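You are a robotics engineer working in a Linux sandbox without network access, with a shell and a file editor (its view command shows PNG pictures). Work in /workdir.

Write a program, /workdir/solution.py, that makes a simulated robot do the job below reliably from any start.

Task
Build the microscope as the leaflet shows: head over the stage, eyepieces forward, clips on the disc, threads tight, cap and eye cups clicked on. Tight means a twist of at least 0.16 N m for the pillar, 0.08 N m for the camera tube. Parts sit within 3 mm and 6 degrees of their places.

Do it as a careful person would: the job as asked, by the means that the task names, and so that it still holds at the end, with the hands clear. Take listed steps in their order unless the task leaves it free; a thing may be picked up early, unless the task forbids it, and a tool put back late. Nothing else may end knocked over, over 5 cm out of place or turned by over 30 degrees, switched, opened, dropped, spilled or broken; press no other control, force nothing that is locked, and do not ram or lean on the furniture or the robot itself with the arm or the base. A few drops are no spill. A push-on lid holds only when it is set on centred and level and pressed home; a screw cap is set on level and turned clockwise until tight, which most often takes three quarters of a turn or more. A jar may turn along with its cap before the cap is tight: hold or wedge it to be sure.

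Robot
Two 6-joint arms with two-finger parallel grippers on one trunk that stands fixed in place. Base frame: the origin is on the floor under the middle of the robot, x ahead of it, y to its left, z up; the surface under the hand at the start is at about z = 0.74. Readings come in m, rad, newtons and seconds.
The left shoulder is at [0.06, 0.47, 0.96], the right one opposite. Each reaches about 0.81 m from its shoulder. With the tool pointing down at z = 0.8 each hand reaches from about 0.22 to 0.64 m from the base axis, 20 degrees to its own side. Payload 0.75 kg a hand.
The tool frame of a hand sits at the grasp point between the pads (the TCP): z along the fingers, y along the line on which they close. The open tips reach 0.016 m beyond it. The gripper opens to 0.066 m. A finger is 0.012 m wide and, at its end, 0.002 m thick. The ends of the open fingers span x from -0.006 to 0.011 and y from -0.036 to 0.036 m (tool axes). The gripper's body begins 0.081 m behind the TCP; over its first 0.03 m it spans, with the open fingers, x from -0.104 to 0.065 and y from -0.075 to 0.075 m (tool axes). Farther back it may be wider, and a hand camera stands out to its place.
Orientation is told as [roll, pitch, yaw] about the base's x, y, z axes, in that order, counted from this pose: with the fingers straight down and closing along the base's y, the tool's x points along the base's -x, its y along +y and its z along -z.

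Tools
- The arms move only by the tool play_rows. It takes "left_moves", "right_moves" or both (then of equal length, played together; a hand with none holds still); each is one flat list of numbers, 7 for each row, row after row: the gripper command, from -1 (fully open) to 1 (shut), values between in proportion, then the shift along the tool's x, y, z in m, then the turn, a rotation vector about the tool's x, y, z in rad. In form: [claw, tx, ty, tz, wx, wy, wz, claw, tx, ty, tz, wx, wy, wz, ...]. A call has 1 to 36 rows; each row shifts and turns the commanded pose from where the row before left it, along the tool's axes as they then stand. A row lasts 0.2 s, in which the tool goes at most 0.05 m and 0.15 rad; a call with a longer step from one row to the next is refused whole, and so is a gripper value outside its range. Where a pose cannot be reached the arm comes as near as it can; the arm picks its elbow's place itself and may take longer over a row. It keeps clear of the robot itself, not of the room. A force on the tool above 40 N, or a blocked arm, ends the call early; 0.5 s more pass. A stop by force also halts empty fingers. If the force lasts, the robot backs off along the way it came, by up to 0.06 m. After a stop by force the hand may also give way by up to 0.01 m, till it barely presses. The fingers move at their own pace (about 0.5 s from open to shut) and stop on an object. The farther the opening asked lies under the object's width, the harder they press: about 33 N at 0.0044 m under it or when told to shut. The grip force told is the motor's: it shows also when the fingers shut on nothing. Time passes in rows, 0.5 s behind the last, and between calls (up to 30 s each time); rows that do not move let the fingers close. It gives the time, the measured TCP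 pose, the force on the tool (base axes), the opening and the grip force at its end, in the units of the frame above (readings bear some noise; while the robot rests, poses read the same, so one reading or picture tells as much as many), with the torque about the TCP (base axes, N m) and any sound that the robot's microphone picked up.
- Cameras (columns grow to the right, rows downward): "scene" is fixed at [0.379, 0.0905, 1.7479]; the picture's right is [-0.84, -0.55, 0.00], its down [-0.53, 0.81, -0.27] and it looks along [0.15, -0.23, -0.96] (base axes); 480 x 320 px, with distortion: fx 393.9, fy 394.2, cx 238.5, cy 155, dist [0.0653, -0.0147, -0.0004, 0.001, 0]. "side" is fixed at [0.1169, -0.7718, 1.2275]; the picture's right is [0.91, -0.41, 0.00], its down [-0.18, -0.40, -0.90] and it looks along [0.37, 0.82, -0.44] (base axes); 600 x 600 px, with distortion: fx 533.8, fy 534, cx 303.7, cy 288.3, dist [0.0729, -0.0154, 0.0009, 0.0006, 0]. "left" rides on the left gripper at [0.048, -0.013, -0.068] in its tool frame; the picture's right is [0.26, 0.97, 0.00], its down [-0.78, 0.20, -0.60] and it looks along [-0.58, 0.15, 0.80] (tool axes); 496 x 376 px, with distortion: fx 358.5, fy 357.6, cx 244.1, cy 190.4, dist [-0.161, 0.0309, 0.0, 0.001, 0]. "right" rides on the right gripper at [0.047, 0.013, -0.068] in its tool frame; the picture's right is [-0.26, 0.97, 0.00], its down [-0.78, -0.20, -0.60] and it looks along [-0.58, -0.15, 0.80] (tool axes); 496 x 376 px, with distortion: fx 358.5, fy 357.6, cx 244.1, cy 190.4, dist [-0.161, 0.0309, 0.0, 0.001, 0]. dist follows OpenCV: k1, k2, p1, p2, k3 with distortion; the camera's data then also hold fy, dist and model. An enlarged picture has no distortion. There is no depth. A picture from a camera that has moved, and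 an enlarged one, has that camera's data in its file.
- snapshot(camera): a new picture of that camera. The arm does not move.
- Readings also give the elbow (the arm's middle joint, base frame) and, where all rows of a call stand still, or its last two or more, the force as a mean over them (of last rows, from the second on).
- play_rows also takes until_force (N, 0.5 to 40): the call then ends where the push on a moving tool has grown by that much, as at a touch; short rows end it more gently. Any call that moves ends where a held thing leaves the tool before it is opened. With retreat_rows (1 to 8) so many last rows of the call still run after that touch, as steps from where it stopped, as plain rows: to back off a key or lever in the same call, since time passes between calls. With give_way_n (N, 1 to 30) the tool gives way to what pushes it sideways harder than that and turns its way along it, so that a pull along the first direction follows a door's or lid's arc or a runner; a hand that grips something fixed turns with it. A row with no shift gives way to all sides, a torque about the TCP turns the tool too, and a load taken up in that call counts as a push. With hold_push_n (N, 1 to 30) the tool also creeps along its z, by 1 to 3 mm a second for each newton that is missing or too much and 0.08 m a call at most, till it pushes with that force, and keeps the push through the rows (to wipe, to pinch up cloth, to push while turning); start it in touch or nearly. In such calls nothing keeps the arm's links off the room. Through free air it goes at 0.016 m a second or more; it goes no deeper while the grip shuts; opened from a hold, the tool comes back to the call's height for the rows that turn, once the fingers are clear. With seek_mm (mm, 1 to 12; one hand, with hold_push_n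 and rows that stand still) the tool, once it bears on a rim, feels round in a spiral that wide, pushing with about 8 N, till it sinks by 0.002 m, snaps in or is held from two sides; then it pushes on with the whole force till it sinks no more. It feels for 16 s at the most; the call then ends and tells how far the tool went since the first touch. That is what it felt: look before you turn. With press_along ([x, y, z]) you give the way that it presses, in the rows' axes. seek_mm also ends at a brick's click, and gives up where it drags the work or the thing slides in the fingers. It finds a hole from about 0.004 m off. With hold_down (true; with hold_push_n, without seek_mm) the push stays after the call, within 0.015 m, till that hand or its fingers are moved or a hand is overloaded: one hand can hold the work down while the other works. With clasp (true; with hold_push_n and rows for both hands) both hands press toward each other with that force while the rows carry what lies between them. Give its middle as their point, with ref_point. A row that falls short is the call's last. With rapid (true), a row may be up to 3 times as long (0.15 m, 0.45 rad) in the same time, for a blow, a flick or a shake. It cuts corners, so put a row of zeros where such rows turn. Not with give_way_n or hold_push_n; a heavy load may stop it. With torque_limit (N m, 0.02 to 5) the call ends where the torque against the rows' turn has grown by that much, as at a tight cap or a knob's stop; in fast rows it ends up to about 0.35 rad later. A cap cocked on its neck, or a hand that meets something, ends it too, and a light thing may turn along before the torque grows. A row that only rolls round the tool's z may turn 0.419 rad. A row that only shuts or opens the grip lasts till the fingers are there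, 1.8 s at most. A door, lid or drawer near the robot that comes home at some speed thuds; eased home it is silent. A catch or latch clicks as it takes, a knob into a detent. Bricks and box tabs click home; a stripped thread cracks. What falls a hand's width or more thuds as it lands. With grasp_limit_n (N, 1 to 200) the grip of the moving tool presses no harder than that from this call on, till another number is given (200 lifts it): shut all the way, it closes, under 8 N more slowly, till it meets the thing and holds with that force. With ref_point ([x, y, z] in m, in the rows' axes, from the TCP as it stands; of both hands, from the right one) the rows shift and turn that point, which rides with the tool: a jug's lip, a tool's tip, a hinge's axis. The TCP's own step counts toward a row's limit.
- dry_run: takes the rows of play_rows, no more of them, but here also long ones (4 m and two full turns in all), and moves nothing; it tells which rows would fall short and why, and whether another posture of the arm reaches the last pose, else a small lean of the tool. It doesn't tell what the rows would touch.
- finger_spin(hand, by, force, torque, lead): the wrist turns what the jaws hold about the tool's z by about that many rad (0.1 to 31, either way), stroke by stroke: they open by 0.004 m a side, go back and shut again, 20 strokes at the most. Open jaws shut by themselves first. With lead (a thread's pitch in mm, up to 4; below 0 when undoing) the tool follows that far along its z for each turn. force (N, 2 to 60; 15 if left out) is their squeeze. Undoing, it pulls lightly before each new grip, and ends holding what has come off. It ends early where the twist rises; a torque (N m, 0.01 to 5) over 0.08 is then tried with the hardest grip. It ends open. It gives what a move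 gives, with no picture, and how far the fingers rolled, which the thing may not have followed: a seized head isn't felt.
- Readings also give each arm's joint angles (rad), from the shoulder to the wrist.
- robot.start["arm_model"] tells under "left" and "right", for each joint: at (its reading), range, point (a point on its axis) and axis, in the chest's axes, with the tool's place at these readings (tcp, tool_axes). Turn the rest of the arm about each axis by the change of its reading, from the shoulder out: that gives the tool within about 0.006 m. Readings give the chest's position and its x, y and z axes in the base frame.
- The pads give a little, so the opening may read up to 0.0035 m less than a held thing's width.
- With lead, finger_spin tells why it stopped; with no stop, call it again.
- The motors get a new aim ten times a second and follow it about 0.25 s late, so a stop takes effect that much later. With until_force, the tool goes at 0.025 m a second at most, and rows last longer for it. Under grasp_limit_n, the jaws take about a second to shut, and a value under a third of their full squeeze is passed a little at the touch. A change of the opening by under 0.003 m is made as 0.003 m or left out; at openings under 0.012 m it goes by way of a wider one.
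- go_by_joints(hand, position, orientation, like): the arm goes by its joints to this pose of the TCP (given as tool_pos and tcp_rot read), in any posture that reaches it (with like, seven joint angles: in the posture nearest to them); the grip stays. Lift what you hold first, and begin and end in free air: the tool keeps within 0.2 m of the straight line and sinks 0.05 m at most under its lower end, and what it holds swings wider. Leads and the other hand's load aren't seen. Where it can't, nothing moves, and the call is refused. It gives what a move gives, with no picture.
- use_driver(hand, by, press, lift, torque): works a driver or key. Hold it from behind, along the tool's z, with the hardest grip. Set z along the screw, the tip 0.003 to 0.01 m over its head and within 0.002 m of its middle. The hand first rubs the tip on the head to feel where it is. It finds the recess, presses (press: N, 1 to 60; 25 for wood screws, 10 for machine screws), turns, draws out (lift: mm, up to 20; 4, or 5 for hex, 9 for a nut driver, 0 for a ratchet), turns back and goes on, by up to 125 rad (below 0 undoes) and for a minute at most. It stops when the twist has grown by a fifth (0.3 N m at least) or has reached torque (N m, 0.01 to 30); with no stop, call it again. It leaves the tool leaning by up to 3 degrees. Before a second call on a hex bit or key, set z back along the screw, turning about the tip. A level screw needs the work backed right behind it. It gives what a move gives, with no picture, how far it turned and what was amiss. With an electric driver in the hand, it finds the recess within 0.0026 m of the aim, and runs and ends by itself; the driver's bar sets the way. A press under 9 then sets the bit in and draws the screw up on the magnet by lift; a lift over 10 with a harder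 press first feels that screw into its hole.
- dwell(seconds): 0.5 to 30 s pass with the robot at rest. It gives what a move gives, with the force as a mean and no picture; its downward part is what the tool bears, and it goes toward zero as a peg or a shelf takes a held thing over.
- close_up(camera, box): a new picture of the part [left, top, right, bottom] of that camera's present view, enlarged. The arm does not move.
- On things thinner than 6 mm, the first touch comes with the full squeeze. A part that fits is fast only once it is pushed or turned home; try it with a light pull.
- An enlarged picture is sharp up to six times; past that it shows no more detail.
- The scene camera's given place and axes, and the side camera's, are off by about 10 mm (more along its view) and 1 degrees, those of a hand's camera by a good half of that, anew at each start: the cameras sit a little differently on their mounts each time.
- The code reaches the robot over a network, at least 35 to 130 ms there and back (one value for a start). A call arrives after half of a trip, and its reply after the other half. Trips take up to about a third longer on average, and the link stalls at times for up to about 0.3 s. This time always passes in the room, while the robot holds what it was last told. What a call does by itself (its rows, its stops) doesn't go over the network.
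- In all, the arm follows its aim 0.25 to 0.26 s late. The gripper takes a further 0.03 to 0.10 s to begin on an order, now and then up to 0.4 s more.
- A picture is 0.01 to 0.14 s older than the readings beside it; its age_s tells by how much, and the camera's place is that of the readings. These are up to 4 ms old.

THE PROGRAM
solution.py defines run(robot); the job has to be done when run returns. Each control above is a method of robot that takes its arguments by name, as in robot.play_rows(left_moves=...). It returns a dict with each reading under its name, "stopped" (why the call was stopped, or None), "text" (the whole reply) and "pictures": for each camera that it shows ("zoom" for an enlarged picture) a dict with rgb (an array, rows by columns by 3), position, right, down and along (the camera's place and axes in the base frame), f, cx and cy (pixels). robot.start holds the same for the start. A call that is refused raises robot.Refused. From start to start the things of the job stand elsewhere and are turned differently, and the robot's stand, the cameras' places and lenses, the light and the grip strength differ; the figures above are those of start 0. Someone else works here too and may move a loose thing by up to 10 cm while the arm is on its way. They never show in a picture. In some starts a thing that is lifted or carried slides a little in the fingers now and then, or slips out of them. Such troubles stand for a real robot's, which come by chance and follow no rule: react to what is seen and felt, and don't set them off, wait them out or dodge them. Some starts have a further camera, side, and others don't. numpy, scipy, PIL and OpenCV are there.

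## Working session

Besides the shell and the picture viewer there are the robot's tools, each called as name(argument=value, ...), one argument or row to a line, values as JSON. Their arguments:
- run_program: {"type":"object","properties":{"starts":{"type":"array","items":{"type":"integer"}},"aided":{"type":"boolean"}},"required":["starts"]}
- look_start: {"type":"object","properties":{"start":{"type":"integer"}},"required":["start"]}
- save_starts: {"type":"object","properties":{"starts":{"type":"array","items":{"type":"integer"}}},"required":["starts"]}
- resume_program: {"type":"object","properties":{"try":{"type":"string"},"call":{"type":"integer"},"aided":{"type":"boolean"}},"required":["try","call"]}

Start 0 reads:
clock: 0.0
left_tool_pos: [0.2799, 0.0773, 1.0784]
left_tcp_rot: [0.01, 0.005, -0.001]
left_ft_force: [0.0, -0.2, 0.6]
left_torque: [-0.01, 0.01, 0.01]
left_finger_gap: 0.0659
left_gripper_force: 0.1
left_joint angles: [1.061, 0.346, 0.0, 1.037, 0.0, 1.772, 1.058]
left_elbow: [0.1371, 0.332, 1.2221]
right_tool_pos: [0.3651, -0.2048, 1.0197]
right_tcp_rot: [-0.009, 0.007, 0.0]
right_ft_force: [0.3, -0.6, 0.0]
right_torque: [-0.02, -0.01, -0.02]
right_finger_gap: 0.0659
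right_gripper_force: 0.1
right_joint angles: [0.716, 0.164, 0.0, 1.496, -0.002, 1.494, 0.714]
right_elbow: [0.141, -0.399, 1.2461]
chest position: [0.0, -0.0001, 0.9598]
chest axes: [[1.0, -0.0002, 0.0], [0.0002, 1.0, 0.0], [0.0, 0.0, 1.0]]
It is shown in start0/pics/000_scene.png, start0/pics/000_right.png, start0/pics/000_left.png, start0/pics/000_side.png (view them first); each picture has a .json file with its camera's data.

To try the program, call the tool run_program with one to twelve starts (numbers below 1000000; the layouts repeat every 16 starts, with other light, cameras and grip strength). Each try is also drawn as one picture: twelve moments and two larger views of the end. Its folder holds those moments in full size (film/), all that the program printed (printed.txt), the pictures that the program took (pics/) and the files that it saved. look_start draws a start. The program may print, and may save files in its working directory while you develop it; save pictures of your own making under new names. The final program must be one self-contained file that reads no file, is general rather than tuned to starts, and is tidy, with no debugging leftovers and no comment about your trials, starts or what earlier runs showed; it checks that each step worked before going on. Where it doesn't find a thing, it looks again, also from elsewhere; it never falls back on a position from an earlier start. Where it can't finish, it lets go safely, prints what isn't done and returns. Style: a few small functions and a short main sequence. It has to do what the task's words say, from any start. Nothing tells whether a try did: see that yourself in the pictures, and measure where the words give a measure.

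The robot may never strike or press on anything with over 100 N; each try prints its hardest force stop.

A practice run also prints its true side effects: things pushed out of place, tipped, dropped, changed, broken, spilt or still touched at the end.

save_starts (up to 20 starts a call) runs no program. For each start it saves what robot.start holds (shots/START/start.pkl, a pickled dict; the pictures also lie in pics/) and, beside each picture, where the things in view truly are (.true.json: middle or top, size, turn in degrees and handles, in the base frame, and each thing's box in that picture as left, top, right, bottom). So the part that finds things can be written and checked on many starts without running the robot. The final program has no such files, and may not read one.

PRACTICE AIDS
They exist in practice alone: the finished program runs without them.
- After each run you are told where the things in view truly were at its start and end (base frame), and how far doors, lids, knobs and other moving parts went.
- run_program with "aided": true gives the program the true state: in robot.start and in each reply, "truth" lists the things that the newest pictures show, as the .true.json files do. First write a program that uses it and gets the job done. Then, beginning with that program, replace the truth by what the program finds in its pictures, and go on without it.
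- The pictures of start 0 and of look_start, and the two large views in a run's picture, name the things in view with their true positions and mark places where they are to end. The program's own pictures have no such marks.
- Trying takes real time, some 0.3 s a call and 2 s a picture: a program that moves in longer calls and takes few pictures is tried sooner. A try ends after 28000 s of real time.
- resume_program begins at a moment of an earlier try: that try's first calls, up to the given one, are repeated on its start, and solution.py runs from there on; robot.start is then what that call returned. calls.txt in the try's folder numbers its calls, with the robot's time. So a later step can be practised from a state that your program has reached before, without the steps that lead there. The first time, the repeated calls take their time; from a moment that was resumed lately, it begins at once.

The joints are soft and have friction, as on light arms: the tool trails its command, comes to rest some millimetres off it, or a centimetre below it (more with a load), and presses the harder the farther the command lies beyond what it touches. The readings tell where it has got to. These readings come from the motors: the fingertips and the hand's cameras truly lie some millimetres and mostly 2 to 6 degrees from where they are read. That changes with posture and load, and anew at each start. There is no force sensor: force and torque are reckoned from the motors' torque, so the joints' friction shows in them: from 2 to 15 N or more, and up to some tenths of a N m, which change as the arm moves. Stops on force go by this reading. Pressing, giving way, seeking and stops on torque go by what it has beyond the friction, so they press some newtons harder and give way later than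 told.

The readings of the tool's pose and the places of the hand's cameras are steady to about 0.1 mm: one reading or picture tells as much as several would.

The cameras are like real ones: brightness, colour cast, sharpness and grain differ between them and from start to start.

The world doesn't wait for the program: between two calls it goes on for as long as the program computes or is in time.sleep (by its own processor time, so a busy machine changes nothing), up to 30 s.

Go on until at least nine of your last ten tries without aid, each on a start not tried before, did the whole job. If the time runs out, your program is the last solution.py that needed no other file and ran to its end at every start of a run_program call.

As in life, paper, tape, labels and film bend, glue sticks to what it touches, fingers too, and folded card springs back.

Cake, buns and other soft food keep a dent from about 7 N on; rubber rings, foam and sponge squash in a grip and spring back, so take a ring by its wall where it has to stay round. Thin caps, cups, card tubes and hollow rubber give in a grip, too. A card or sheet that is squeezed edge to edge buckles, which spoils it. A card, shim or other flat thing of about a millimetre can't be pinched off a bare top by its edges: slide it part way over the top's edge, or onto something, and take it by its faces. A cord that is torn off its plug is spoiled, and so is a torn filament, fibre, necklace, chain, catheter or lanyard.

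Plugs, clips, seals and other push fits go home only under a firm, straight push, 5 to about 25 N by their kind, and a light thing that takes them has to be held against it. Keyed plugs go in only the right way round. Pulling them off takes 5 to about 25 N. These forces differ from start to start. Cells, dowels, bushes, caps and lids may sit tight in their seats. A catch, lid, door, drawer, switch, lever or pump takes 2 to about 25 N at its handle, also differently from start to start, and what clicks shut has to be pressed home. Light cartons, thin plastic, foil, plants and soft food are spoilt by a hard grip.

```bash
cd /workdir; ls -laR . | head -50; nproc; free -g; python3 -c "import cv2, numpy, scipy; print(cv2.__version__, numpy.__version__, scipy.__version__)"
```

```text
.:
total 16
drwxr-xr-x  4 agent agent 4096 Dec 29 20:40 .
drwxr-xr-x 22 root  root  4096 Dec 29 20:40 ..
drwxr-xr-x  2 agent agent 4096 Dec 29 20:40 pics
drwxr-xr-x  3 agent agent 4096 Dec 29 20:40 start0

./pics:
total 8
drwxr-xr-x 2 agent agent 4096 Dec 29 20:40 .
drwxr-xr-x 4 agent agent 4096 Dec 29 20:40 ..

./start0:
total 12
drwxr-xr-x 3 agent agent 4096 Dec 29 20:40 .
drwxr-xr-x 4 agent agent 4096 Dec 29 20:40 ..
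drwxr-xr-x 2 agent agent 4096 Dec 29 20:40 pics

./start0/pics:
total 1328
drwxr-xr-x 2 agent agent   4096 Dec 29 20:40 .
drwxr-xr-x 3 agent agent   4096 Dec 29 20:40 ..
-rw-r--r-- 1 agent agent    270 Jan  1  1970 000_left.json
-rw-r--r-- 1 agent agent 302944 Jan  1  1970 000_left.png
-rw-r--r-- 1 agent agent    273 Jan  1  1970 000_right.json
-rw-r--r-- 1 agent agent 237086 Jan  1  1970 000_right.png
-rw-r--r-- 1 agent agent    274 Jan  1  1970 000_scene.json
-rw-r--r-- 1 agent agent 264753 Jan  1  1970 000_scene.png
-rw-r--r-- 1 agent agent    277 Jan  1  1970 000_side.json
-rw-r--r-- 1 agent agent 524804 Jan  1  1970 000_side.png
2
               total        used        free      shared  buff/cache   available
Mem:               3           0           3           0           0           3
Swap:              0           0           0
4.12.0 2.3.5 1.16.1
```

View /workdir/start0/pics/000_scene.png

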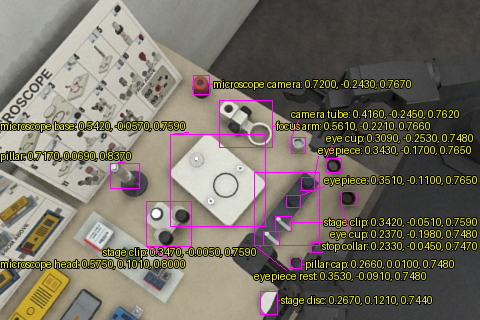

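View /workdir/start0/pics/000_side.png

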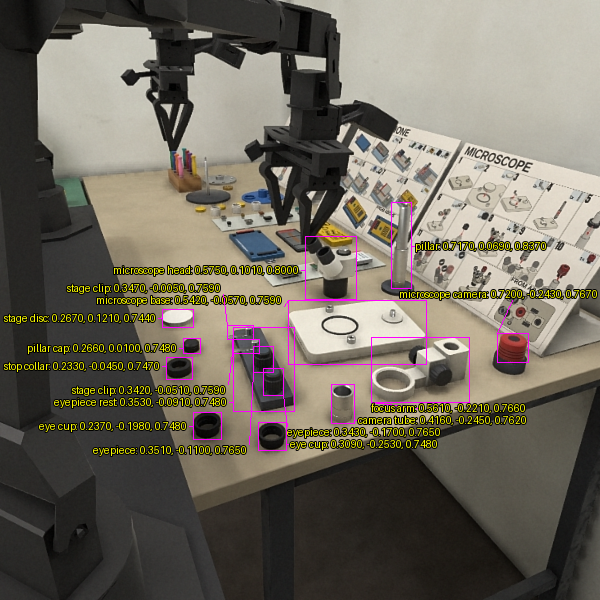

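View /workdir/start0/pics/000_left.png

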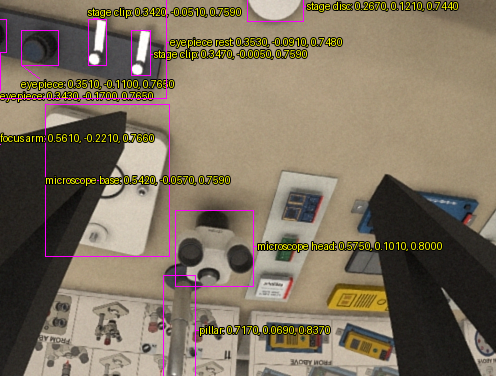

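View /workdir/start0/pics/000_right.png

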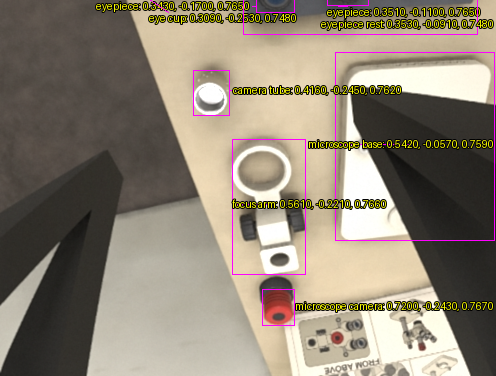

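save_starts(
  starts=[0,1,2,3,4,5,6,7,8,9,10,11,12,13,14,15],
)

```text
shots/0: start.pkl, pics/000_scene.true.json, pics/000_right.true.json, pics/000_left.true.json, pics/000_side.true.json
shots/1: start.pkl, pics/000_scene.true.json, pics/000_right.true.json, pics/000_left.true.json, pics/000_side.true.json
shots/2: start.pkl, pics/000_scene.true.json, pics/000_right.true.json, pics/000_left.true.json, pics/000_side.true.json
shots/3: start.pkl, pics/000_scene.true.json, pics/000_right.true.json, pics/000_left.true.json, pics/000_side.true.json
shots/4: start.pkl, pics/000_scene.true.json, pics/000_right.true.json, pics/000_left.true.json, pics/000_side.true.json
shots/5: start.pkl, pics/000_scene.true.json, pics/000_right.true.json, pics/000_left.true.json, pics/000_side.true.json
shots/6: start.pkl, pics/000_scene.true.json, pics/000_right.true.json, pics/000_left.true.json, pics/000_side.true.json
shots/7: start.pkl, pics/000_scene.true.json, pics/000_right.true.json, pics/000_left.true.json, pics/000_side.true.json
shots/8: start.pkl, pics/000_scene.true.json, pics/000_right.true.json, pics/000_left.true.json, pics/000_side.true.json
shots/9: start.pkl, pics/000_scene.true.json, pics/000_right.true.json, pics/000_left.true.json, pics/000_side.true.json
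shots/10: start.pkl, pics/000_scene.true.json, pics/000_right.true.json, pics/000_left.true.json, pics/000_side.true.json
shots/11: start.pkl, pics/000_scene.true.json, pics/000_right.true.json, pics/000_left.true.json, pics/000_side.true.json
shots/12: start.pkl, pics/000_scene.true.json, pics/000_right.true.json, pics/000_left.true.json, pics/000_side.true.json
shots/13: start.pkl, pics/000_scene.true.json, pics/000_right.true.json, pics/000_left.true.json, pics/000_side.true.json
shots/14: start.pkl, pics/000_scene.true.json, pics/000_right.true.json, pics/000_left.true.json, pics/000_side.true.json
shots/15: start.pkl, pics/000_scene.true.json, pics/000_right.true.json, pics/000_left.true.json, pics/000_side.true.json
```

```bash
cd /workdir; cat start0/pics/*.json; ls shots shots/0 shots/0/pics; cat shots/0/pics/*scene*.true.json
```

```text
{"position": [0.2328, 0.0639, 1.1461], "right": [-0.2533, 0.9674, 0.0124], "down": [0.7786, 0.1962, 0.596], "along": [0.5741, 0.1606, -0.8029], "f": 358.5, "cx": 244.1, "cy": 190.4, "fy": 357.6, "dist": [-0.161, 0.0309, 0.0, 0.001, 0], "model": "radial", "age_s": 0.032}{"position": [0.3187, -0.192, 1.0882], "right": [0.2559, 0.9667, -0.0097], "down": [0.7795, -0.2004, 0.5935], "along": [0.5718, -0.1594, -0.8048], "f": 358.5, "cx": 244.1, "cy": 190.4, "fy": 357.6, "dist": [-0.161, 0.0309, 0.0, 0.001, 0], "model": "radial", "age_s": 0.031}{"position": [0.379, 0.0905, 1.7479], "right": [-0.8369, -0.5474, 0.0], "down": [-0.5271, 0.806, -0.2693], "along": [0.1474, -0.2254, -0.963], "f": 393.9, "cx": 238.5, "cy": 155.0, "fy": 394.2, "dist": [0.0653, -0.0147, -0.0004, 0.001, 0], "model": "radial", "age_s": 0.111}{"position": [0.1169, -0.7718, 1.2275], "right": [0.9102, -0.4141, 0.0], "down": [-0.1842, -0.4048, -0.8957], "along": [0.3709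, 0.8153, -0.4447], "f": 533.8, "cx": 303.7, "cy": 288.3, "fy": 534.0, "dist": [0.0729, -0.0154, 0.0009, 0.0006, 0], "model": "radial", "age_s": 0.116}shots:
0
1
10
11
12
13
14
15
2
3
4
5
6
7
8
9

shots/0:
pics
start.pkl

shots/0/pics:
000_left.json
000_left.png
000_left.true.json
000_right.json
000_right.png
000_right.true.json
000_scene.json
000_scene.png
000_scene.true.json
000_side.json
000_side.png
000_side.true.json
{"time_s": 0.0, "things": [{"name": "microscope base", "centre": [0.542, -0.057, 0.759], "size": [0.15, 0.21, 0.039], "yaw": -98.0, "tilt": 0, "foot_top_z": [0.74, 0.779], "box": [170, 134, 265, 226]}, {"name": "stage disc", "centre": [0.267, 0.121, 0.744], "size": [0.056, 0.056, 0.009], "yaw": -103.0, "tilt": 0, "foot_top_z": [0.74, 0.749], "box": [260, 291, 277, 314]}, {"name": "stage clip", "centre": [0.347, -0.005, 0.759], "size": [0.044, 0.013, 0.022], "yaw": 173.0, "tilt": 0, "foot_top_z": [0.748, 0.77], "box": [263, 231, 279, 245]}, {"name": "stage clip", "centre": [0.342, -0.051, 0.759], "size": [0.044, 0.013, 0.022], "yaw": 173.0, "tilt": 0, "foot_top_z": [0.748, 0.77], "box": [275, 216, 291, 231]}, {"name": "stop collar", "centre": [0.233, -0.045, 0.747], "size": [0.038, 0.038, 0.014], "yaw": -81.0, "tilt": 0, "foot_top_z": [0.74, 0.754], "box": [311, 242, 322, 252]}, {"name": "focus arm", "centre": [0.561, -0.221, 0.766], "size": [0.072, 0.152, 0.052], "yaw": -92.0, "tilt": 0, "foot_top_z": [0.74, 0.792], "box": [219, 100, 272, 147]}, {"name": "microscope head", "centre": [0.575, 0.101, 0.8], "size": [0.096, 0.09, 0.119], "yaw": -93.0, "tilt": 0, "foot_top_z": [0.74, 0.859], "box": [146, 201, 191, 246]}, {"name": "eyepiece", "centre": [0.351, -0.11, 0.765], "size": [0.03, 0.03, 0.043], "yaw": -97.0, "tilt": 0, "foot_top_z": [0.744, 0.787], "box":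 [286, 195, 300, 207]}, {"name": "eyepiece", "centre": [0.343, -0.17, 0.765], "size": [0.03, 0.03, 0.043], "yaw": -97.0, "tilt": 0, "foot_top_z": [0.744, 0.787], "box": [301, 177, 314, 190]}, {"name": "microscope camera", "centre": [0.72, -0.243, 0.767], "size": [0.04, 0.04, 0.05], "yaw": -67.0, "tilt": 0, "foot_top_z": [0.742, 0.792], "box": [193, 75, 209, 94]}, {"name": "pillar", "centre": [0.717, 0.069, 0.837], "size": [0.028, 0.028, 0.178], "yaw": -96.0, "tilt": 0, "foot_top_z": [0.748, 0.926], "box": [110, 163, 139, 188]}, {"name": "pillar cap", "centre": [0.266, 0.01, 0.748], "size": [0.026, 0.026, 0.016], "yaw": -94.0, "tilt": 0, "foot_top_z": [0.74, 0.756], "box": [290, 257, 301, 268]}, {"name": "eye cup", "centre": [0.237, -0.198, 0.748], "size": [0.036, 0.036, 0.017], "yaw": -116.0, "tilt": 0, "foot_top_z": [0.74, 0.757], "box": [341, 191, 356, 205]}, {"name": "eye cup", "centre": [0.309, -0.253, 0.748], "size": [0.036, 0.036, 0.017], "yaw": -84.0, "tilt": 0, "foot_top_z": [0.74, 0.757], "box": [326, 158, 341, 172]}, {"name": "camera tube", "centre": [0.416, -0.245, 0.762], "size": [0.03, 0.03, 0.044], "yaw": -88.0, "tilt": 0, "foot_top_z": [0.74, 0.784], "box": [291, 137, 305, 153]}, {"name": "eyepiece rest", "centre": [0.353, -0.091, 0.748], "size": [0.208, 0.048, 0.016], "yaw": -97.0, "tilt": 0, "foot_top_z": [0.74, 0.756], "box": [254, 172, 319, 245]}]}
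```

```bash
cd /workdir; cat > t1.py <<'E'
import pickle, json, numpy as np, cv2, glob
s=pickle.load(open('shots/0/start.pkl','rb'))
for k,v in s.items():
    if k=='pictures':
        for c,p in v.items(): print(c,{a:(b if a!='rgb' else b.shape) for a,b in p.items()})
    else: print(k,':',v)
for i in range(16):
    th={}
    print('---',i)
    allt=[]
    for f in glob.glob(f'shots/{i}/pics/*.true.json'):
        for t in json.load(open(f))['things']:
            th[(t['name'],tuple(t['centre']))]=t
    for k in sorted(th): print('  ',k[0],k[1],th[k]['size'],th[k]['yaw'], [x for x in th[k] if x not in ('name','centre','size','yaw','tilt','foot_top_z','box')]) if i<3 else None
    print(len(th))
E
python3 t1.py
python3 - <<'E'
import cv2,numpy as np
ims=[cv2.imread(f'/workdir/shots/{i}/pics/000_scene.png') for i in range(16)]
print([i.shape for i in ims])
cv2.imwrite('/workdir/pics/all_scene.png',np.vstack([np.hstack(ims[r*4:r*4+4]) for r in range(4)]))
ims=[cv2.imread(f'/workdir/shots/{i}/pics/000_side.png') for i in range(16)]
cv2.imwrite('/workdir/pics/all_side.png',cv2.resize(np.vstack([np.hstack(ims[r*4:r*4+4]) for r in range(4)]),(2000,2000),interpolation=cv2.INTER_AREA))
E
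```

```text
stopped : None
text : clock: 0.0
left_tool_pos: [0.2799, 0.0773, 1.0784]
left_tcp_rot: [0.01, 0.005, -0.001]
left_ft_force: [0.0, -0.2, 0.6]
left_torque: [-0.01, 0.01, 0.01]
left_finger_gap: 0.0659
left_gripper_force: 0.1
left_joint angles: [1.061, 0.346, 0.0, 1.037, 0.0, 1.772, 1.058]
left_elbow: [0.1371, 0.332, 1.2221]
right_tool_pos: [0.3651, -0.2048, 1.0197]
right_tcp_rot: [-0.009, 0.007, 0.0]
right_ft_force: [0.3, -0.6, 0.0]
right_torque: [-0.02, -0.01, -0.02]
right_finger_gap: 0.0659
right_gripper_force: 0.1
right_joint angles: [0.716, 0.164, 0.0, 1.496, -0.002, 1.494, 0.714]
right_elbow: [0.141, -0.399, 1.2461]
chest position: [0.0, -0.0001, 0.9598]
chest axes: [[1.0, -0.0002, 0.0], [0.0002, 1.0, 0.0], [0.0, 0.0, 1.0]]
clock : 0.0
left_tool_pos : [0.2799, 0.0773, 1.0784]
left_tcp_rot : [0.01, 0.005, -0.001]
left_ft_force : [0.0, -0.2, 0.6]
left_torque : [-0.01, 0.01, 0.01]
left_finger_gap : 0.0659
left_gripper_force : 0.1
left_joint angles : [1.061, 0.346, 0.0, 1.037, 0.0, 1.772, 1.058]
left_elbow : [0.1371, 0.332, 1.2221]
right_tool_pos : [0.3651, -0.2048, 1.0197]
right_tcp_rot : [-0.009, 0.007, 0.0]
right_ft_force : [0.3, -0.6, 0.0]
right_torque : [-0.02, -0.01, -0.02]
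right_finger_gap : 0.0659
right_gripper_force : 0.1
right_joint angles : [0.716, 0.164, 0.0, 1.496, -0.002, 1.494, 0.714]
right_elbow : [0.141, -0.399, 1.2461]
chest position : [0.0, -0.0001, 0.9598]
chest axes : [[1.0, -0.0002, 0.0], [0.0002, 1.0, 0.0], [0.0, 0.0, 1.0]]
scene {'position': array([0.379 , 0.0905, 1.7479]), 'right': array([-0.8369, -0.5474,  0.    ]), 'down': array([-0.5271,  0.806 , -0.2693]), 'along': array([ 0.1474, -0.2254, -0.963 ]), 'f': 393.9, 'cx': 238.5, 'cy': 155.0, 'fy': 394.2, 'dist': array([ 0.0653, -0.0147, -0.0004,  0.001 ,  0.    ]), 'model': 'radial', 'age_s': 0.111, 'rgb': (320, 480, 3)}
right {'position': array([ 0.3187, -0.192 ,  1.0882]), 'right': array([ 0.2559,  0.9667, -0.0097]), 'down': array([ 0.7795, -0.2004,  0.5935]), 'along': array([ 0.5718, -0.1594, -0.8048]), 'f': 358.5, 'cx': 244.1, 'cy': 190.4, 'fy': 357.6, 'dist': array([-0.161 ,  0.0309,  0.    ,  0.001 ,  0.    ]), 'model': 'radial', 'age_s': 0.031, 'rgb': (376, 496, 3)}
left {'position': array([0.2328, 0.0639, 1.1461]), 'right': array([-0.2533,  0.9674,  0.0124]), 'down': array([0.7786, 0.1962, 0.596 ]), 'along': array([ 0.5741,  0.1606, -0.8029]), 'f': 358.5, 'cx': 244.1, 'cy': 190.4, 'fy': 357.6, 'dist': array([-0.161 ,  0.0309,  0.    ,  0.001 ,  0.    ]), 'model': 'radial', 'age_s': 0.032, 'rgb': (376, 496, 3)}
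side {'position': array([ 0.1169, -0.7718,  1.2275]), 'right': array([ 0.9102, -0.4141,  0.    ]), 'down': array([-0.1842, -0.4048, -0.8957]), 'along': array([ 0.3709,  0.8153, -0.4447]), 'f': 533.8, 'cx': 303.7, 'cy': 288.3, 'fy': 534.0, 'dist': array([ 0.0729, -0.0154,  0.0009,  0.0006,  0.    ]), 'model': 'radial', 'age_s': 0.116, 'rgb': (600, 600, 3)}
arm_model : {'left': {'at': [1.06064, 0.34558, 0.0, 1.03725, -0.00017, 1.77133, 1.05784], 'range': [[-3.05433, 3.05433], [-1.81514, 1.22173], [0.0, 0.0], [0.03491, 3.10669], [-3.05433, 3.05433], [-1.8326, 2.19911], [-3.05433, 3.05433]], 'point': [[0.06, 0.47, -0.0481], [0.06, 0.47, 0.0], [0.06, 0.47, 0.0], [0.137, 0.3324, 0.2621], [0.2329, 0.1609, 0.2995], [0.2809, 0.0752, 0.3181], [0.2803, 0.0764, 0.2134]], 'axis': [[0.0, 0.0, -1.0], [0.8727, 0.4883, 0.0], [0.0, 0.0, 0.0], [0.8727, 0.4883, 0.0], [-0.4797, 0.8573, -0.1869], [0.8727, 0.4883, 0.0002], [0.0059, -0.011, 0.9999]], 'slides': [False, False, False, False, False, False, False], 'tcp': [0.2798, 0.0774, 0.1184], 'tool_axes': [[-1.0, 0.0019, 0.0052], [0.002, 0.9999, 0.011], [-0.0051, 0.011, -0.9999]]}, 'right': {'at': [0.71628, 0.16406, 0.0, 1.49627, -0.00122, 1.4933, 0.71454], 'range': [[-3.05433, 3.05433], [-1.81514, 1.22173], [0.0, 0.0], [0.03491, 3.10669], [-3.05433, 3.05433], [-1.8326, 2.19911], [-3.05433, 3.05433]], 'point': [[0.06, -0.47, -0.048], [0.06, -0.47, 0.0], [0.06, -0.47, 0.0], [0.1413, -0.3992, 0.2862], [0.2915, -0.2685, 0.2683], [0.3667, -0.2031, 0.2594], [0.3658, -0.204, 0.1547]], 'axis': [[0.0, 0.0, 1.0], [-0.6566, 0.7543, 0.0], [0.0, 0.0, 0.0], [-0.6566, 0.7543, 0.0], [0.7512, 0.6539, -0.0895], [-0.6566, 0.7542, -0.0012], [-0.0083, -0.0089, -0.9999]], 'slides': [False, False, False, False, False, False, False], 'tcp': [0.3651, -0.2048, 0.0597],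 'tool_axes': [[-1.0, -0.001, 0.0075], [-0.0011, 1.0, -0.0089], [-0.0075, -0.0089, -0.9999]]}}
--- 0
   camera tube (0.416, -0.245, 0.762) [0.03, 0.03, 0.044] -88.0 []
   eye cup (0.237, -0.198, 0.748) [0.036, 0.036, 0.017] -116.0 []
   eye cup (0.309, -0.253, 0.748) [0.036, 0.036, 0.017] -84.0 []
   eyepiece (0.343, -0.17, 0.765) [0.03, 0.03, 0.043] -97.0 []
   eyepiece (0.351, -0.11, 0.765) [0.03, 0.03, 0.043] -97.0 []
   eyepiece rest (0.353, -0.091, 0.748) [0.208, 0.048, 0.016] -97.0 []
   focus arm (0.561, -0.221, 0.766) [0.072, 0.152, 0.052] -92.0 []
   microscope base (0.542, -0.057, 0.759) [0.15, 0.21, 0.039] -98.0 []
   microscope camera (0.72, -0.243, 0.767) [0.04, 0.04, 0.05] -67.0 []
   microscope head (0.575, 0.101, 0.8) [0.096, 0.09, 0.119] -93.0 []
   pillar (0.717, 0.069, 0.837) [0.028, 0.028, 0.178] -96.0 []
   pillar cap (0.266, 0.01, 0.748) [0.026, 0.026, 0.016] -94.0 []
   stage clip (0.342, -0.051, 0.759) [0.044, 0.013, 0.022] 173.0 []
   stage clip (0.347, -0.005, 0.759) [0.044, 0.013, 0.022] 173.0 []
   stage disc (0.267, 0.121, 0.744) [0.056, 0.056, 0.009] -103.0 []
   stop collar (0.233, -0.045, 0.747) [0.038, 0.038, 0.014] -81.0 []
16
--- 1
   camera tube (0.373, -0.177, 0.762) [0.03, 0.03, 0.044] -86.0 []
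   eye cup (0.242, -0.232, 0.748) [0.036, 0.036, 0.017] -103.0 []
   eye cup (0.29, -0.16, 0.748) [0.036, 0.036, 0.017] -97.0 []
   eyepiece (0.344, -0.095, 0.765) [0.03, 0.03, 0.043] -98.0 []
   eyepiece (0.352, -0.035, 0.765) [0.03, 0.03, 0.043] -98.0 []
   eyepiece rest (0.354, -0.016, 0.748) [0.208, 0.048, 0.016] -98.0 []
   focus arm (0.556, -0.23, 0.766) [0.072, 0.152, 0.052] -90.0 []
   microscope base (0.524, -0.073, 0.759) [0.15, 0.21, 0.039] -98.0 []
   microscope camera (0.713, -0.249, 0.767) [0.04, 0.04, 0.05] -106.0 []
   microscope head (0.52, 0.101, 0.8) [0.096, 0.09, 0.119] -120.0 []
   pillar (0.643, 0.116, 0.837) [0.028, 0.028, 0.178] -65.0 []
   pillar cap (0.229, -0.137, 0.748) [0.026, 0.026, 0.016] -74.0 []
   stage clip (0.344, 0.024, 0.759) [0.044, 0.013, 0.022] 172.0 []
   stage clip (0.35, 0.07, 0.759) [0.044, 0.013, 0.022] 172.0 []
   stage disc (0.261, 0.073, 0.744) [0.056, 0.056, 0.009] -101.0 []
   stop collar (0.258, -0.046, 0.747) [0.038, 0.038, 0.014] -76.0 []
16
--- 2
   camera tube (0.321, -0.028, 0.762) [0.03, 0.03, 0.044] -119.0 []
   eye cup (0.251, -0.154, 0.748) [0.036, 0.036, 0.017] -62.0 []
   eye cup (0.313, -0.091, 0.748) [0.036, 0.036, 0.017] -84.0 []
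   eyepiece (0.351, 0.055, 0.765) [0.03, 0.03, 0.043] -106.0 []
   eyepiece (0.367, 0.113, 0.765) [0.03, 0.03, 0.043] -106.0 []
   eyepiece rest (0.373, 0.132, 0.748) [0.208, 0.048, 0.016] -106.0 []
   focus arm (0.51, -0.115, 0.766) [0.072, 0.152, 0.052] -99.0 []
   microscope base (0.555, 0.049, 0.759) [0.15, 0.21, 0.039] -87.0 []
   microscope camera (0.659, -0.112, 0.767) [0.04, 0.04, 0.05] -71.0 []
   microscope head (0.603, 0.208, 0.8) [0.096, 0.09, 0.119] -77.0 []
   pillar (0.74, 0.156, 0.837) [0.028, 0.028, 0.178] -89.0 []
   pillar cap (0.372, -0.144, 0.748) [0.026, 0.026, 0.016] -69.0 []
   stage clip (0.368, 0.173, 0.759) [0.044, 0.013, 0.022] 164.0 []
   stage clip (0.38, 0.217, 0.759) [0.044, 0.013, 0.022] 164.0 []
   stage disc (0.246, 0.183, 0.744) [0.056, 0.056, 0.009] -77.0 []
   stop collar (0.264, 0.054, 0.747) [0.038, 0.038, 0.014] -88.0 []
16
--- 3
16
--- 4
16
--- 5
16
--- 6
16
--- 7
16
--- 8
16
--- 9
16
--- 10
16
--- 11
16
--- 12
16
--- 13
16
--- 14
16
--- 15
16
[(320, 480, 3), (320, 480, 3), (320, 480, 3), (320, 480, 3), (320, 480, 3), (320, 480, 3), (320, 480, 3), (320, 480, 3), (320, 480, 3), (320, 480, 3), (320, 480, 3), (320, 480, 3), (320, 480, 3), (320, 480, 3), (320, 480, 3), (320, 480, 3)]
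```

View /workdir/pics/all_scene.png

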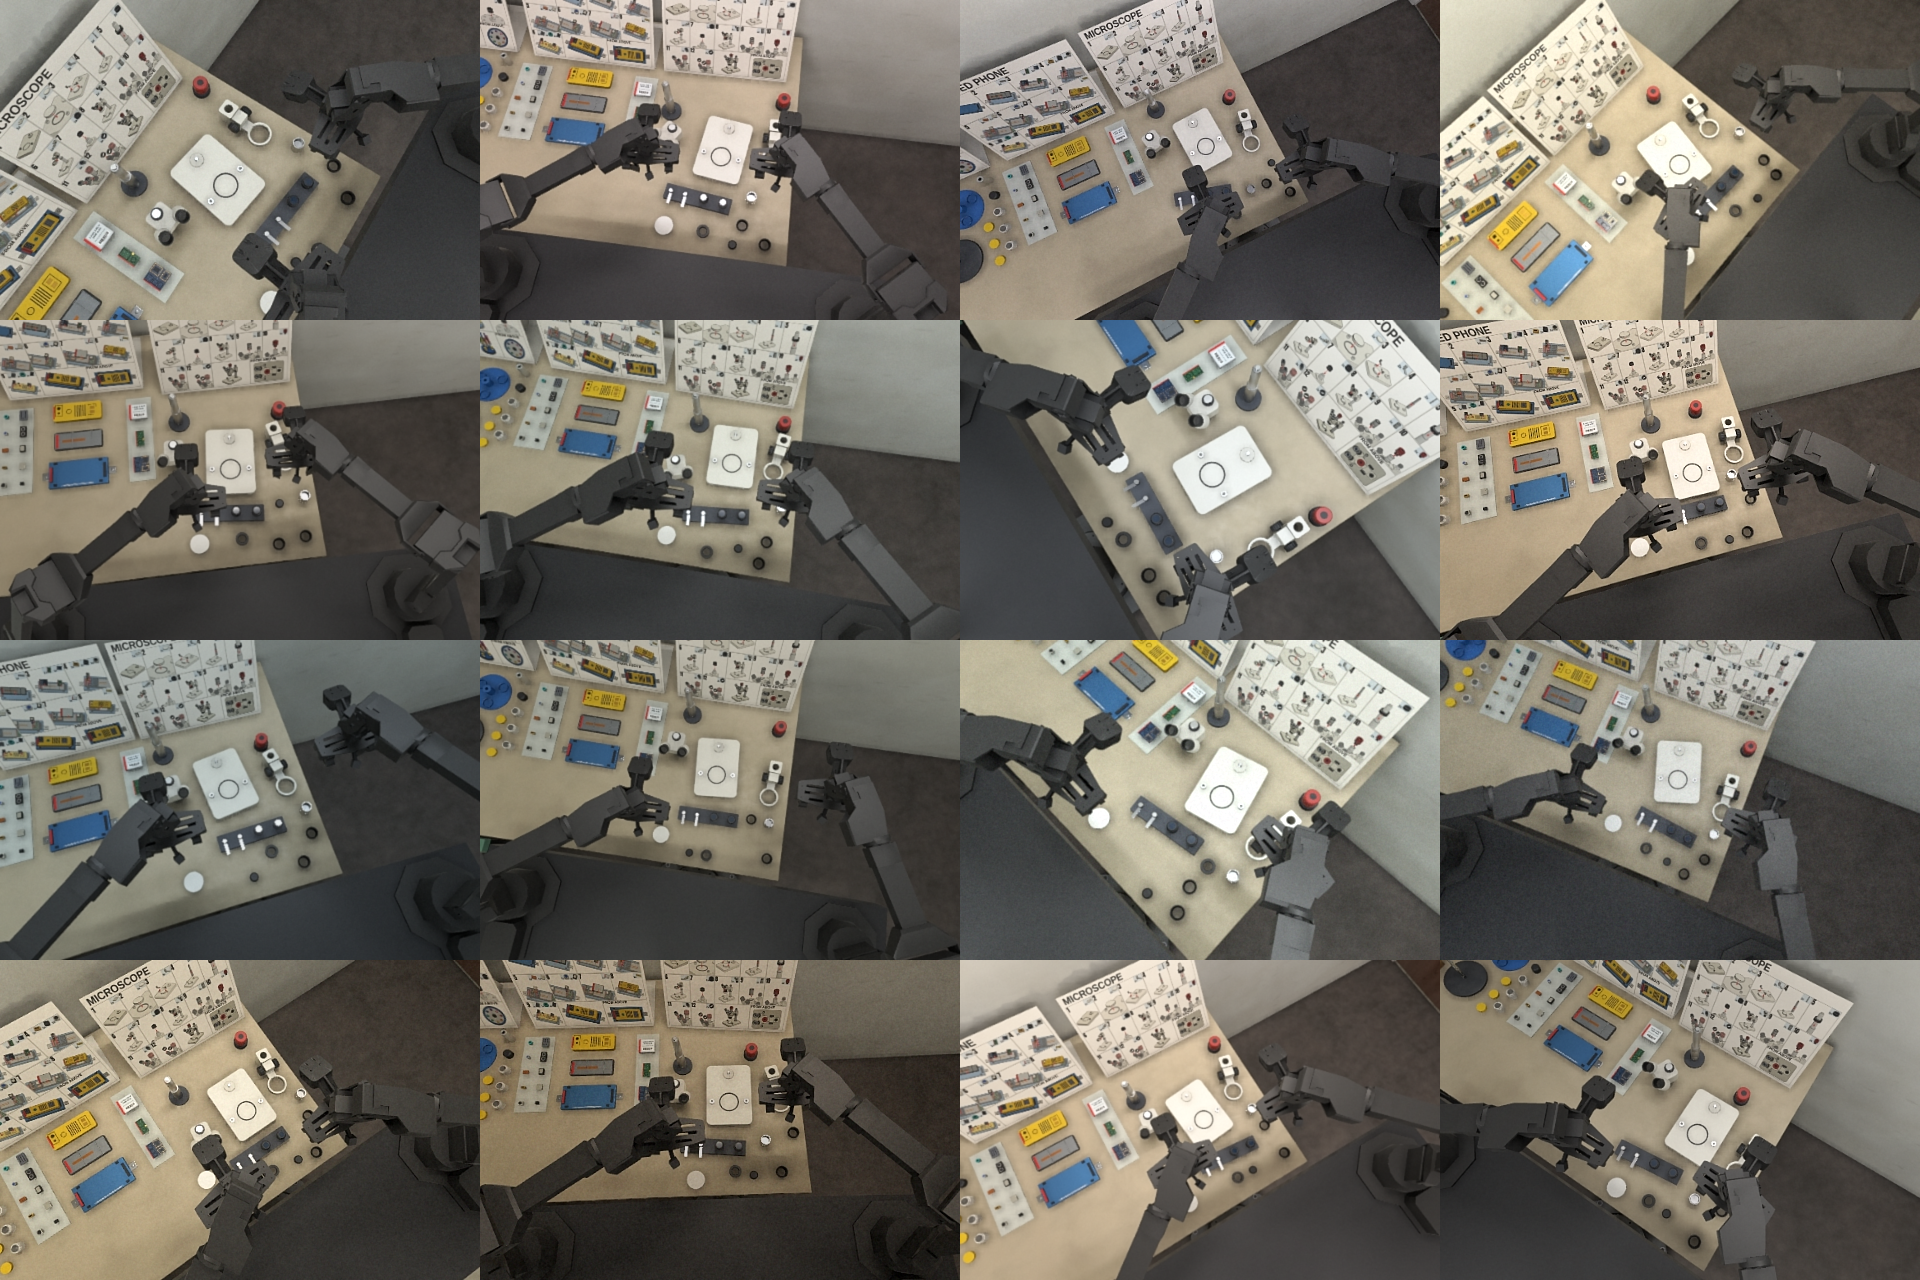

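View /workdir/pics/all_side.png

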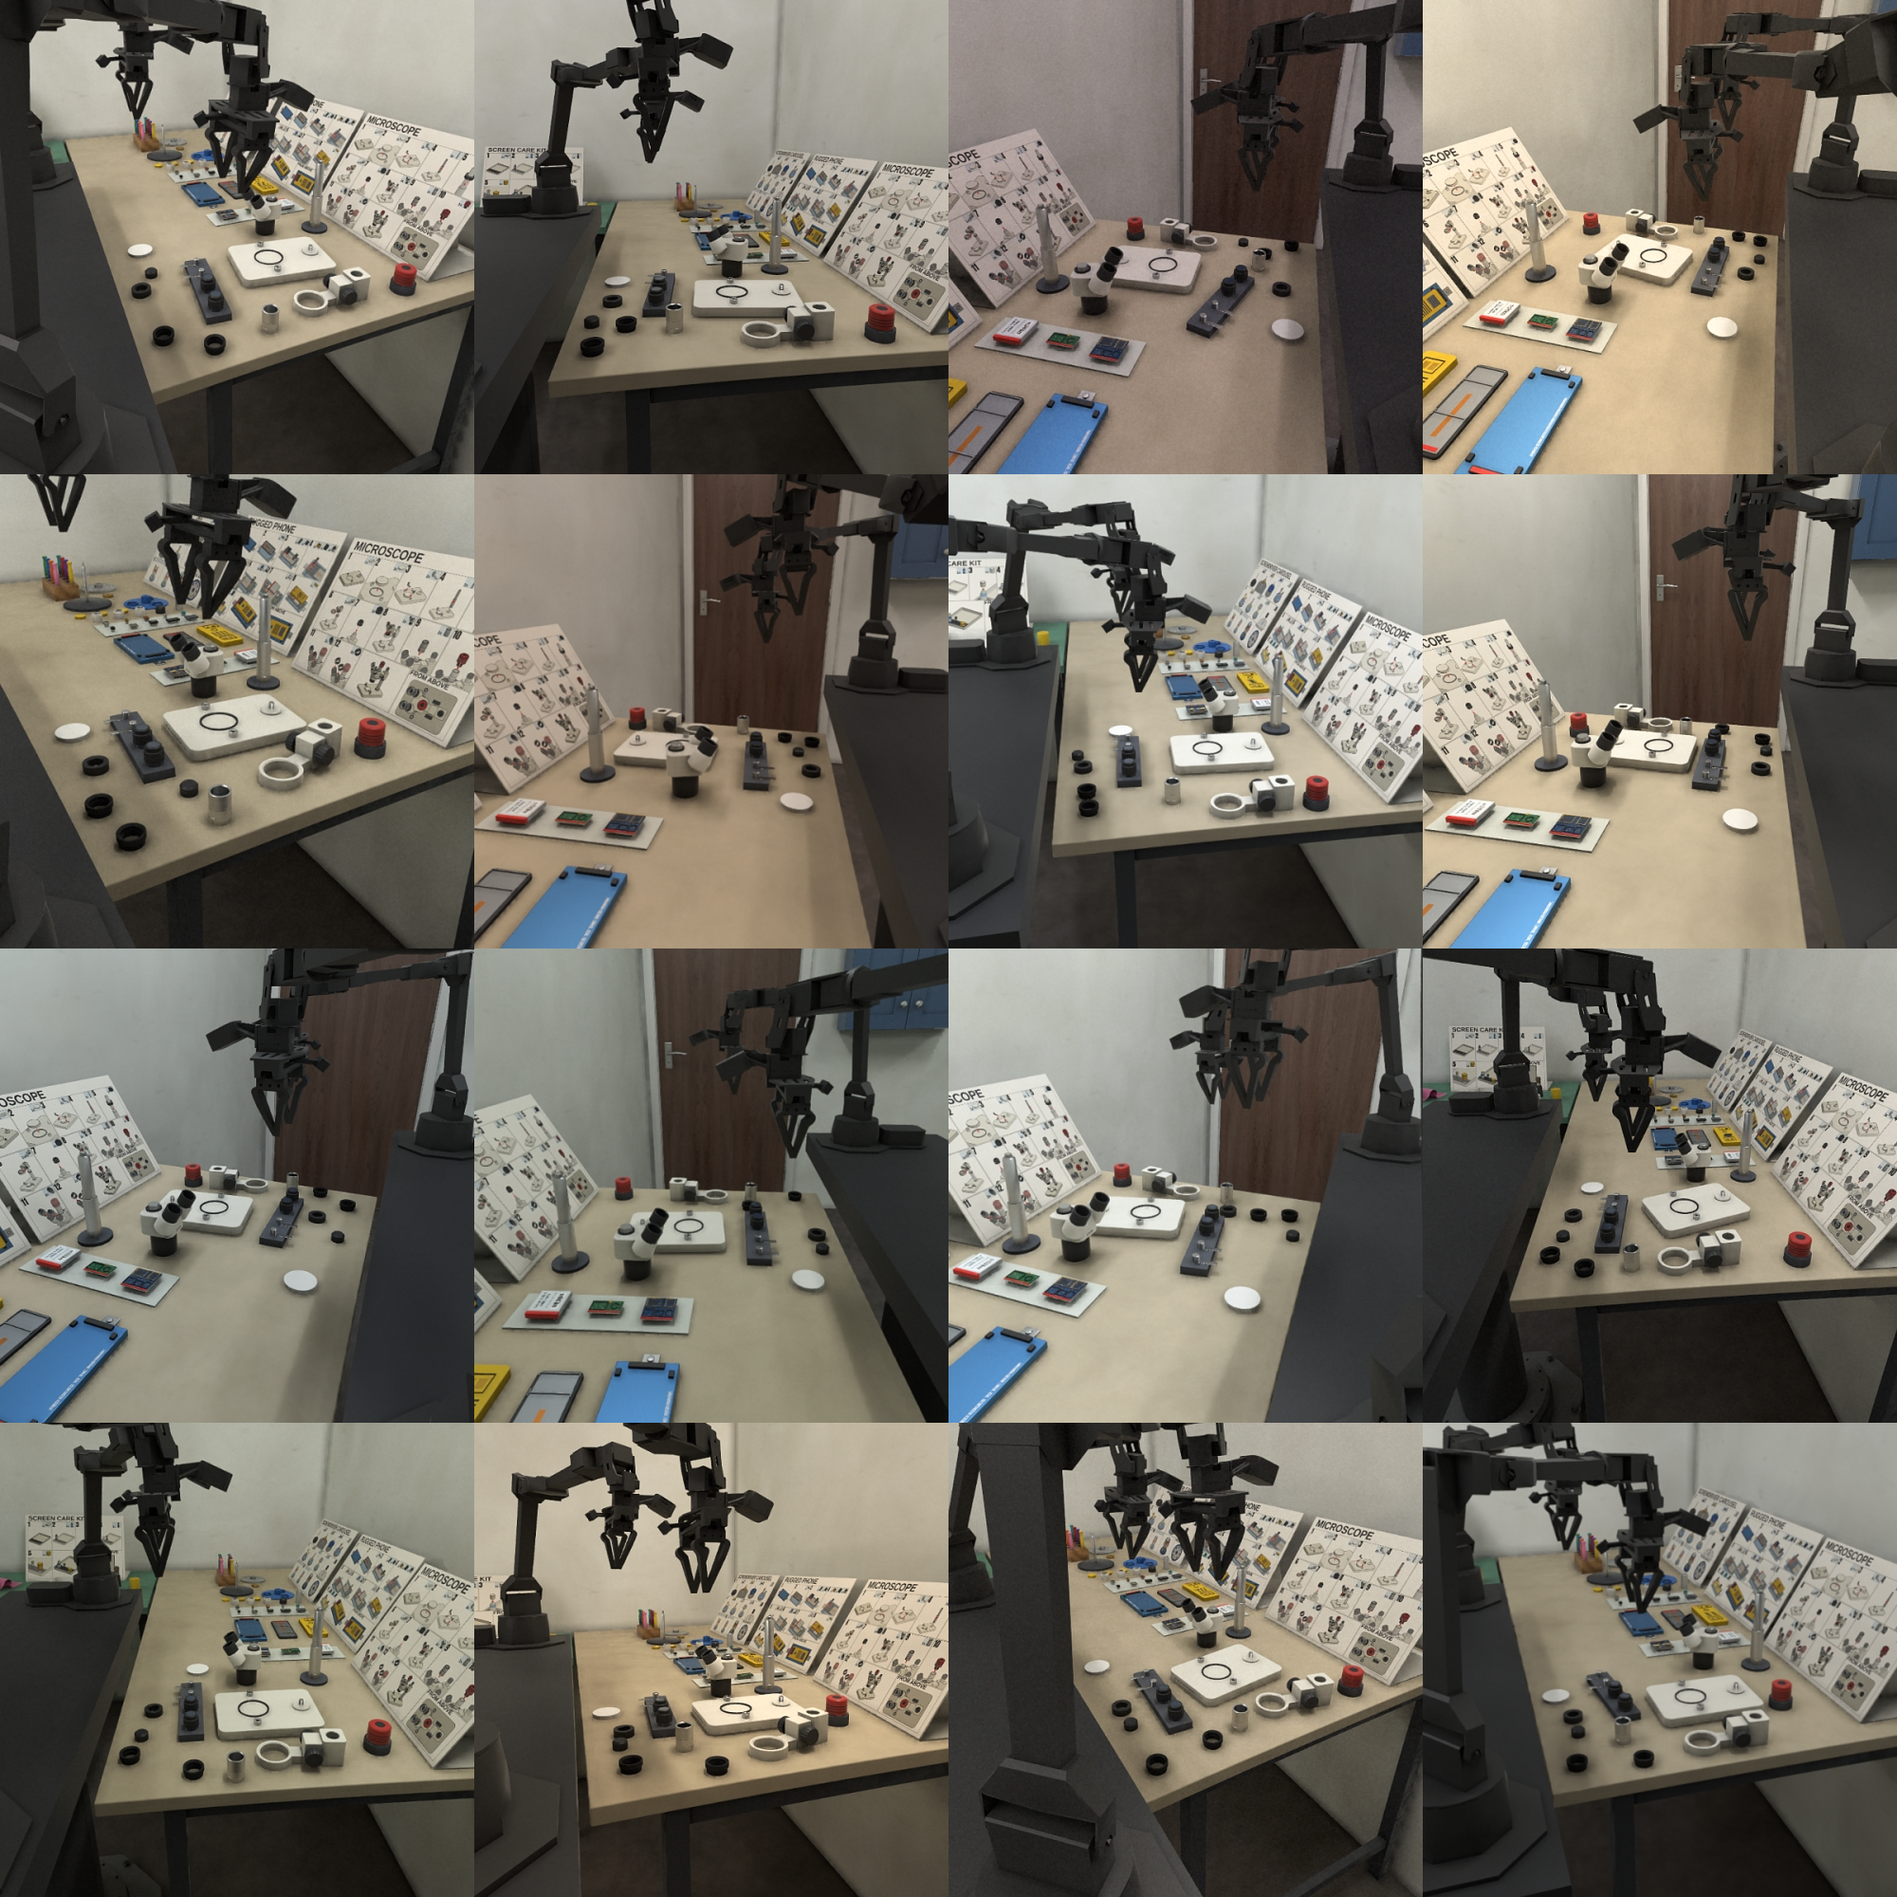

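```bash
mkdir -p /workdir/dev; cd /workdir; cat > solution.py <<'E'
import numpy as np, cv2, pickle
from scipy.spatial.transform import Rotation as Rot
R0=np.diag([-1.,1,-1])
def pose(r,h):
    return np.array(r[h+'_tool_pos']), Rot.from_euler('xyz',r[h+'_tcp_rot']).as_matrix()@R0
def save(p,name):
    cv2.imwrite(name+'.png',p['rgb'][:,:,::-1])
def run(robot):
    r=robot.start
    print([m for m in dir(robot) if not m.startswith('_')])
    print(r.get('truth'))
    for i,b in enumerate([(360,70,480,190),(480,90,600,210),(400,170,520,290),(480,200,600,320),(360,60,600,330)]):
        z=robot.close_up(camera='side',box=list(b))
        p=z['pictures']['zoom']; print({k:(v if k!='rgb' else v.shape) for k,v in p.items()}); save(p,f'z{i}')
    print(z['text'])
    r=robot.go_by_joints(hand='right',position=[0.55,-0.12,1.02],orientation=[0,-0.75,0.1])
    print(r['text'])
    r=robot.snapshot(camera='right'); save(r['pictures']['right'],'r0')
    print(r['text'])
    for i,b in enumerate([(0,0,248,188),(248,0,496,188),(0,188,248,376),(248,188,496,376),(124,94,372,282)]):
        z=robot.close_up(camera='right',box=list(b))
        p=z['pictures']['zoom']; print({k:(v if k!='rgb' else v.shape) for k,v in p.items()}); save(p,f'y{i}')
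    r=robot.play_rows(right_moves=[-1,0,0,0,0,0,0]*2)
    print(r['text']); print(r['pictures'].keys())
E
```

```text
(no output)
```

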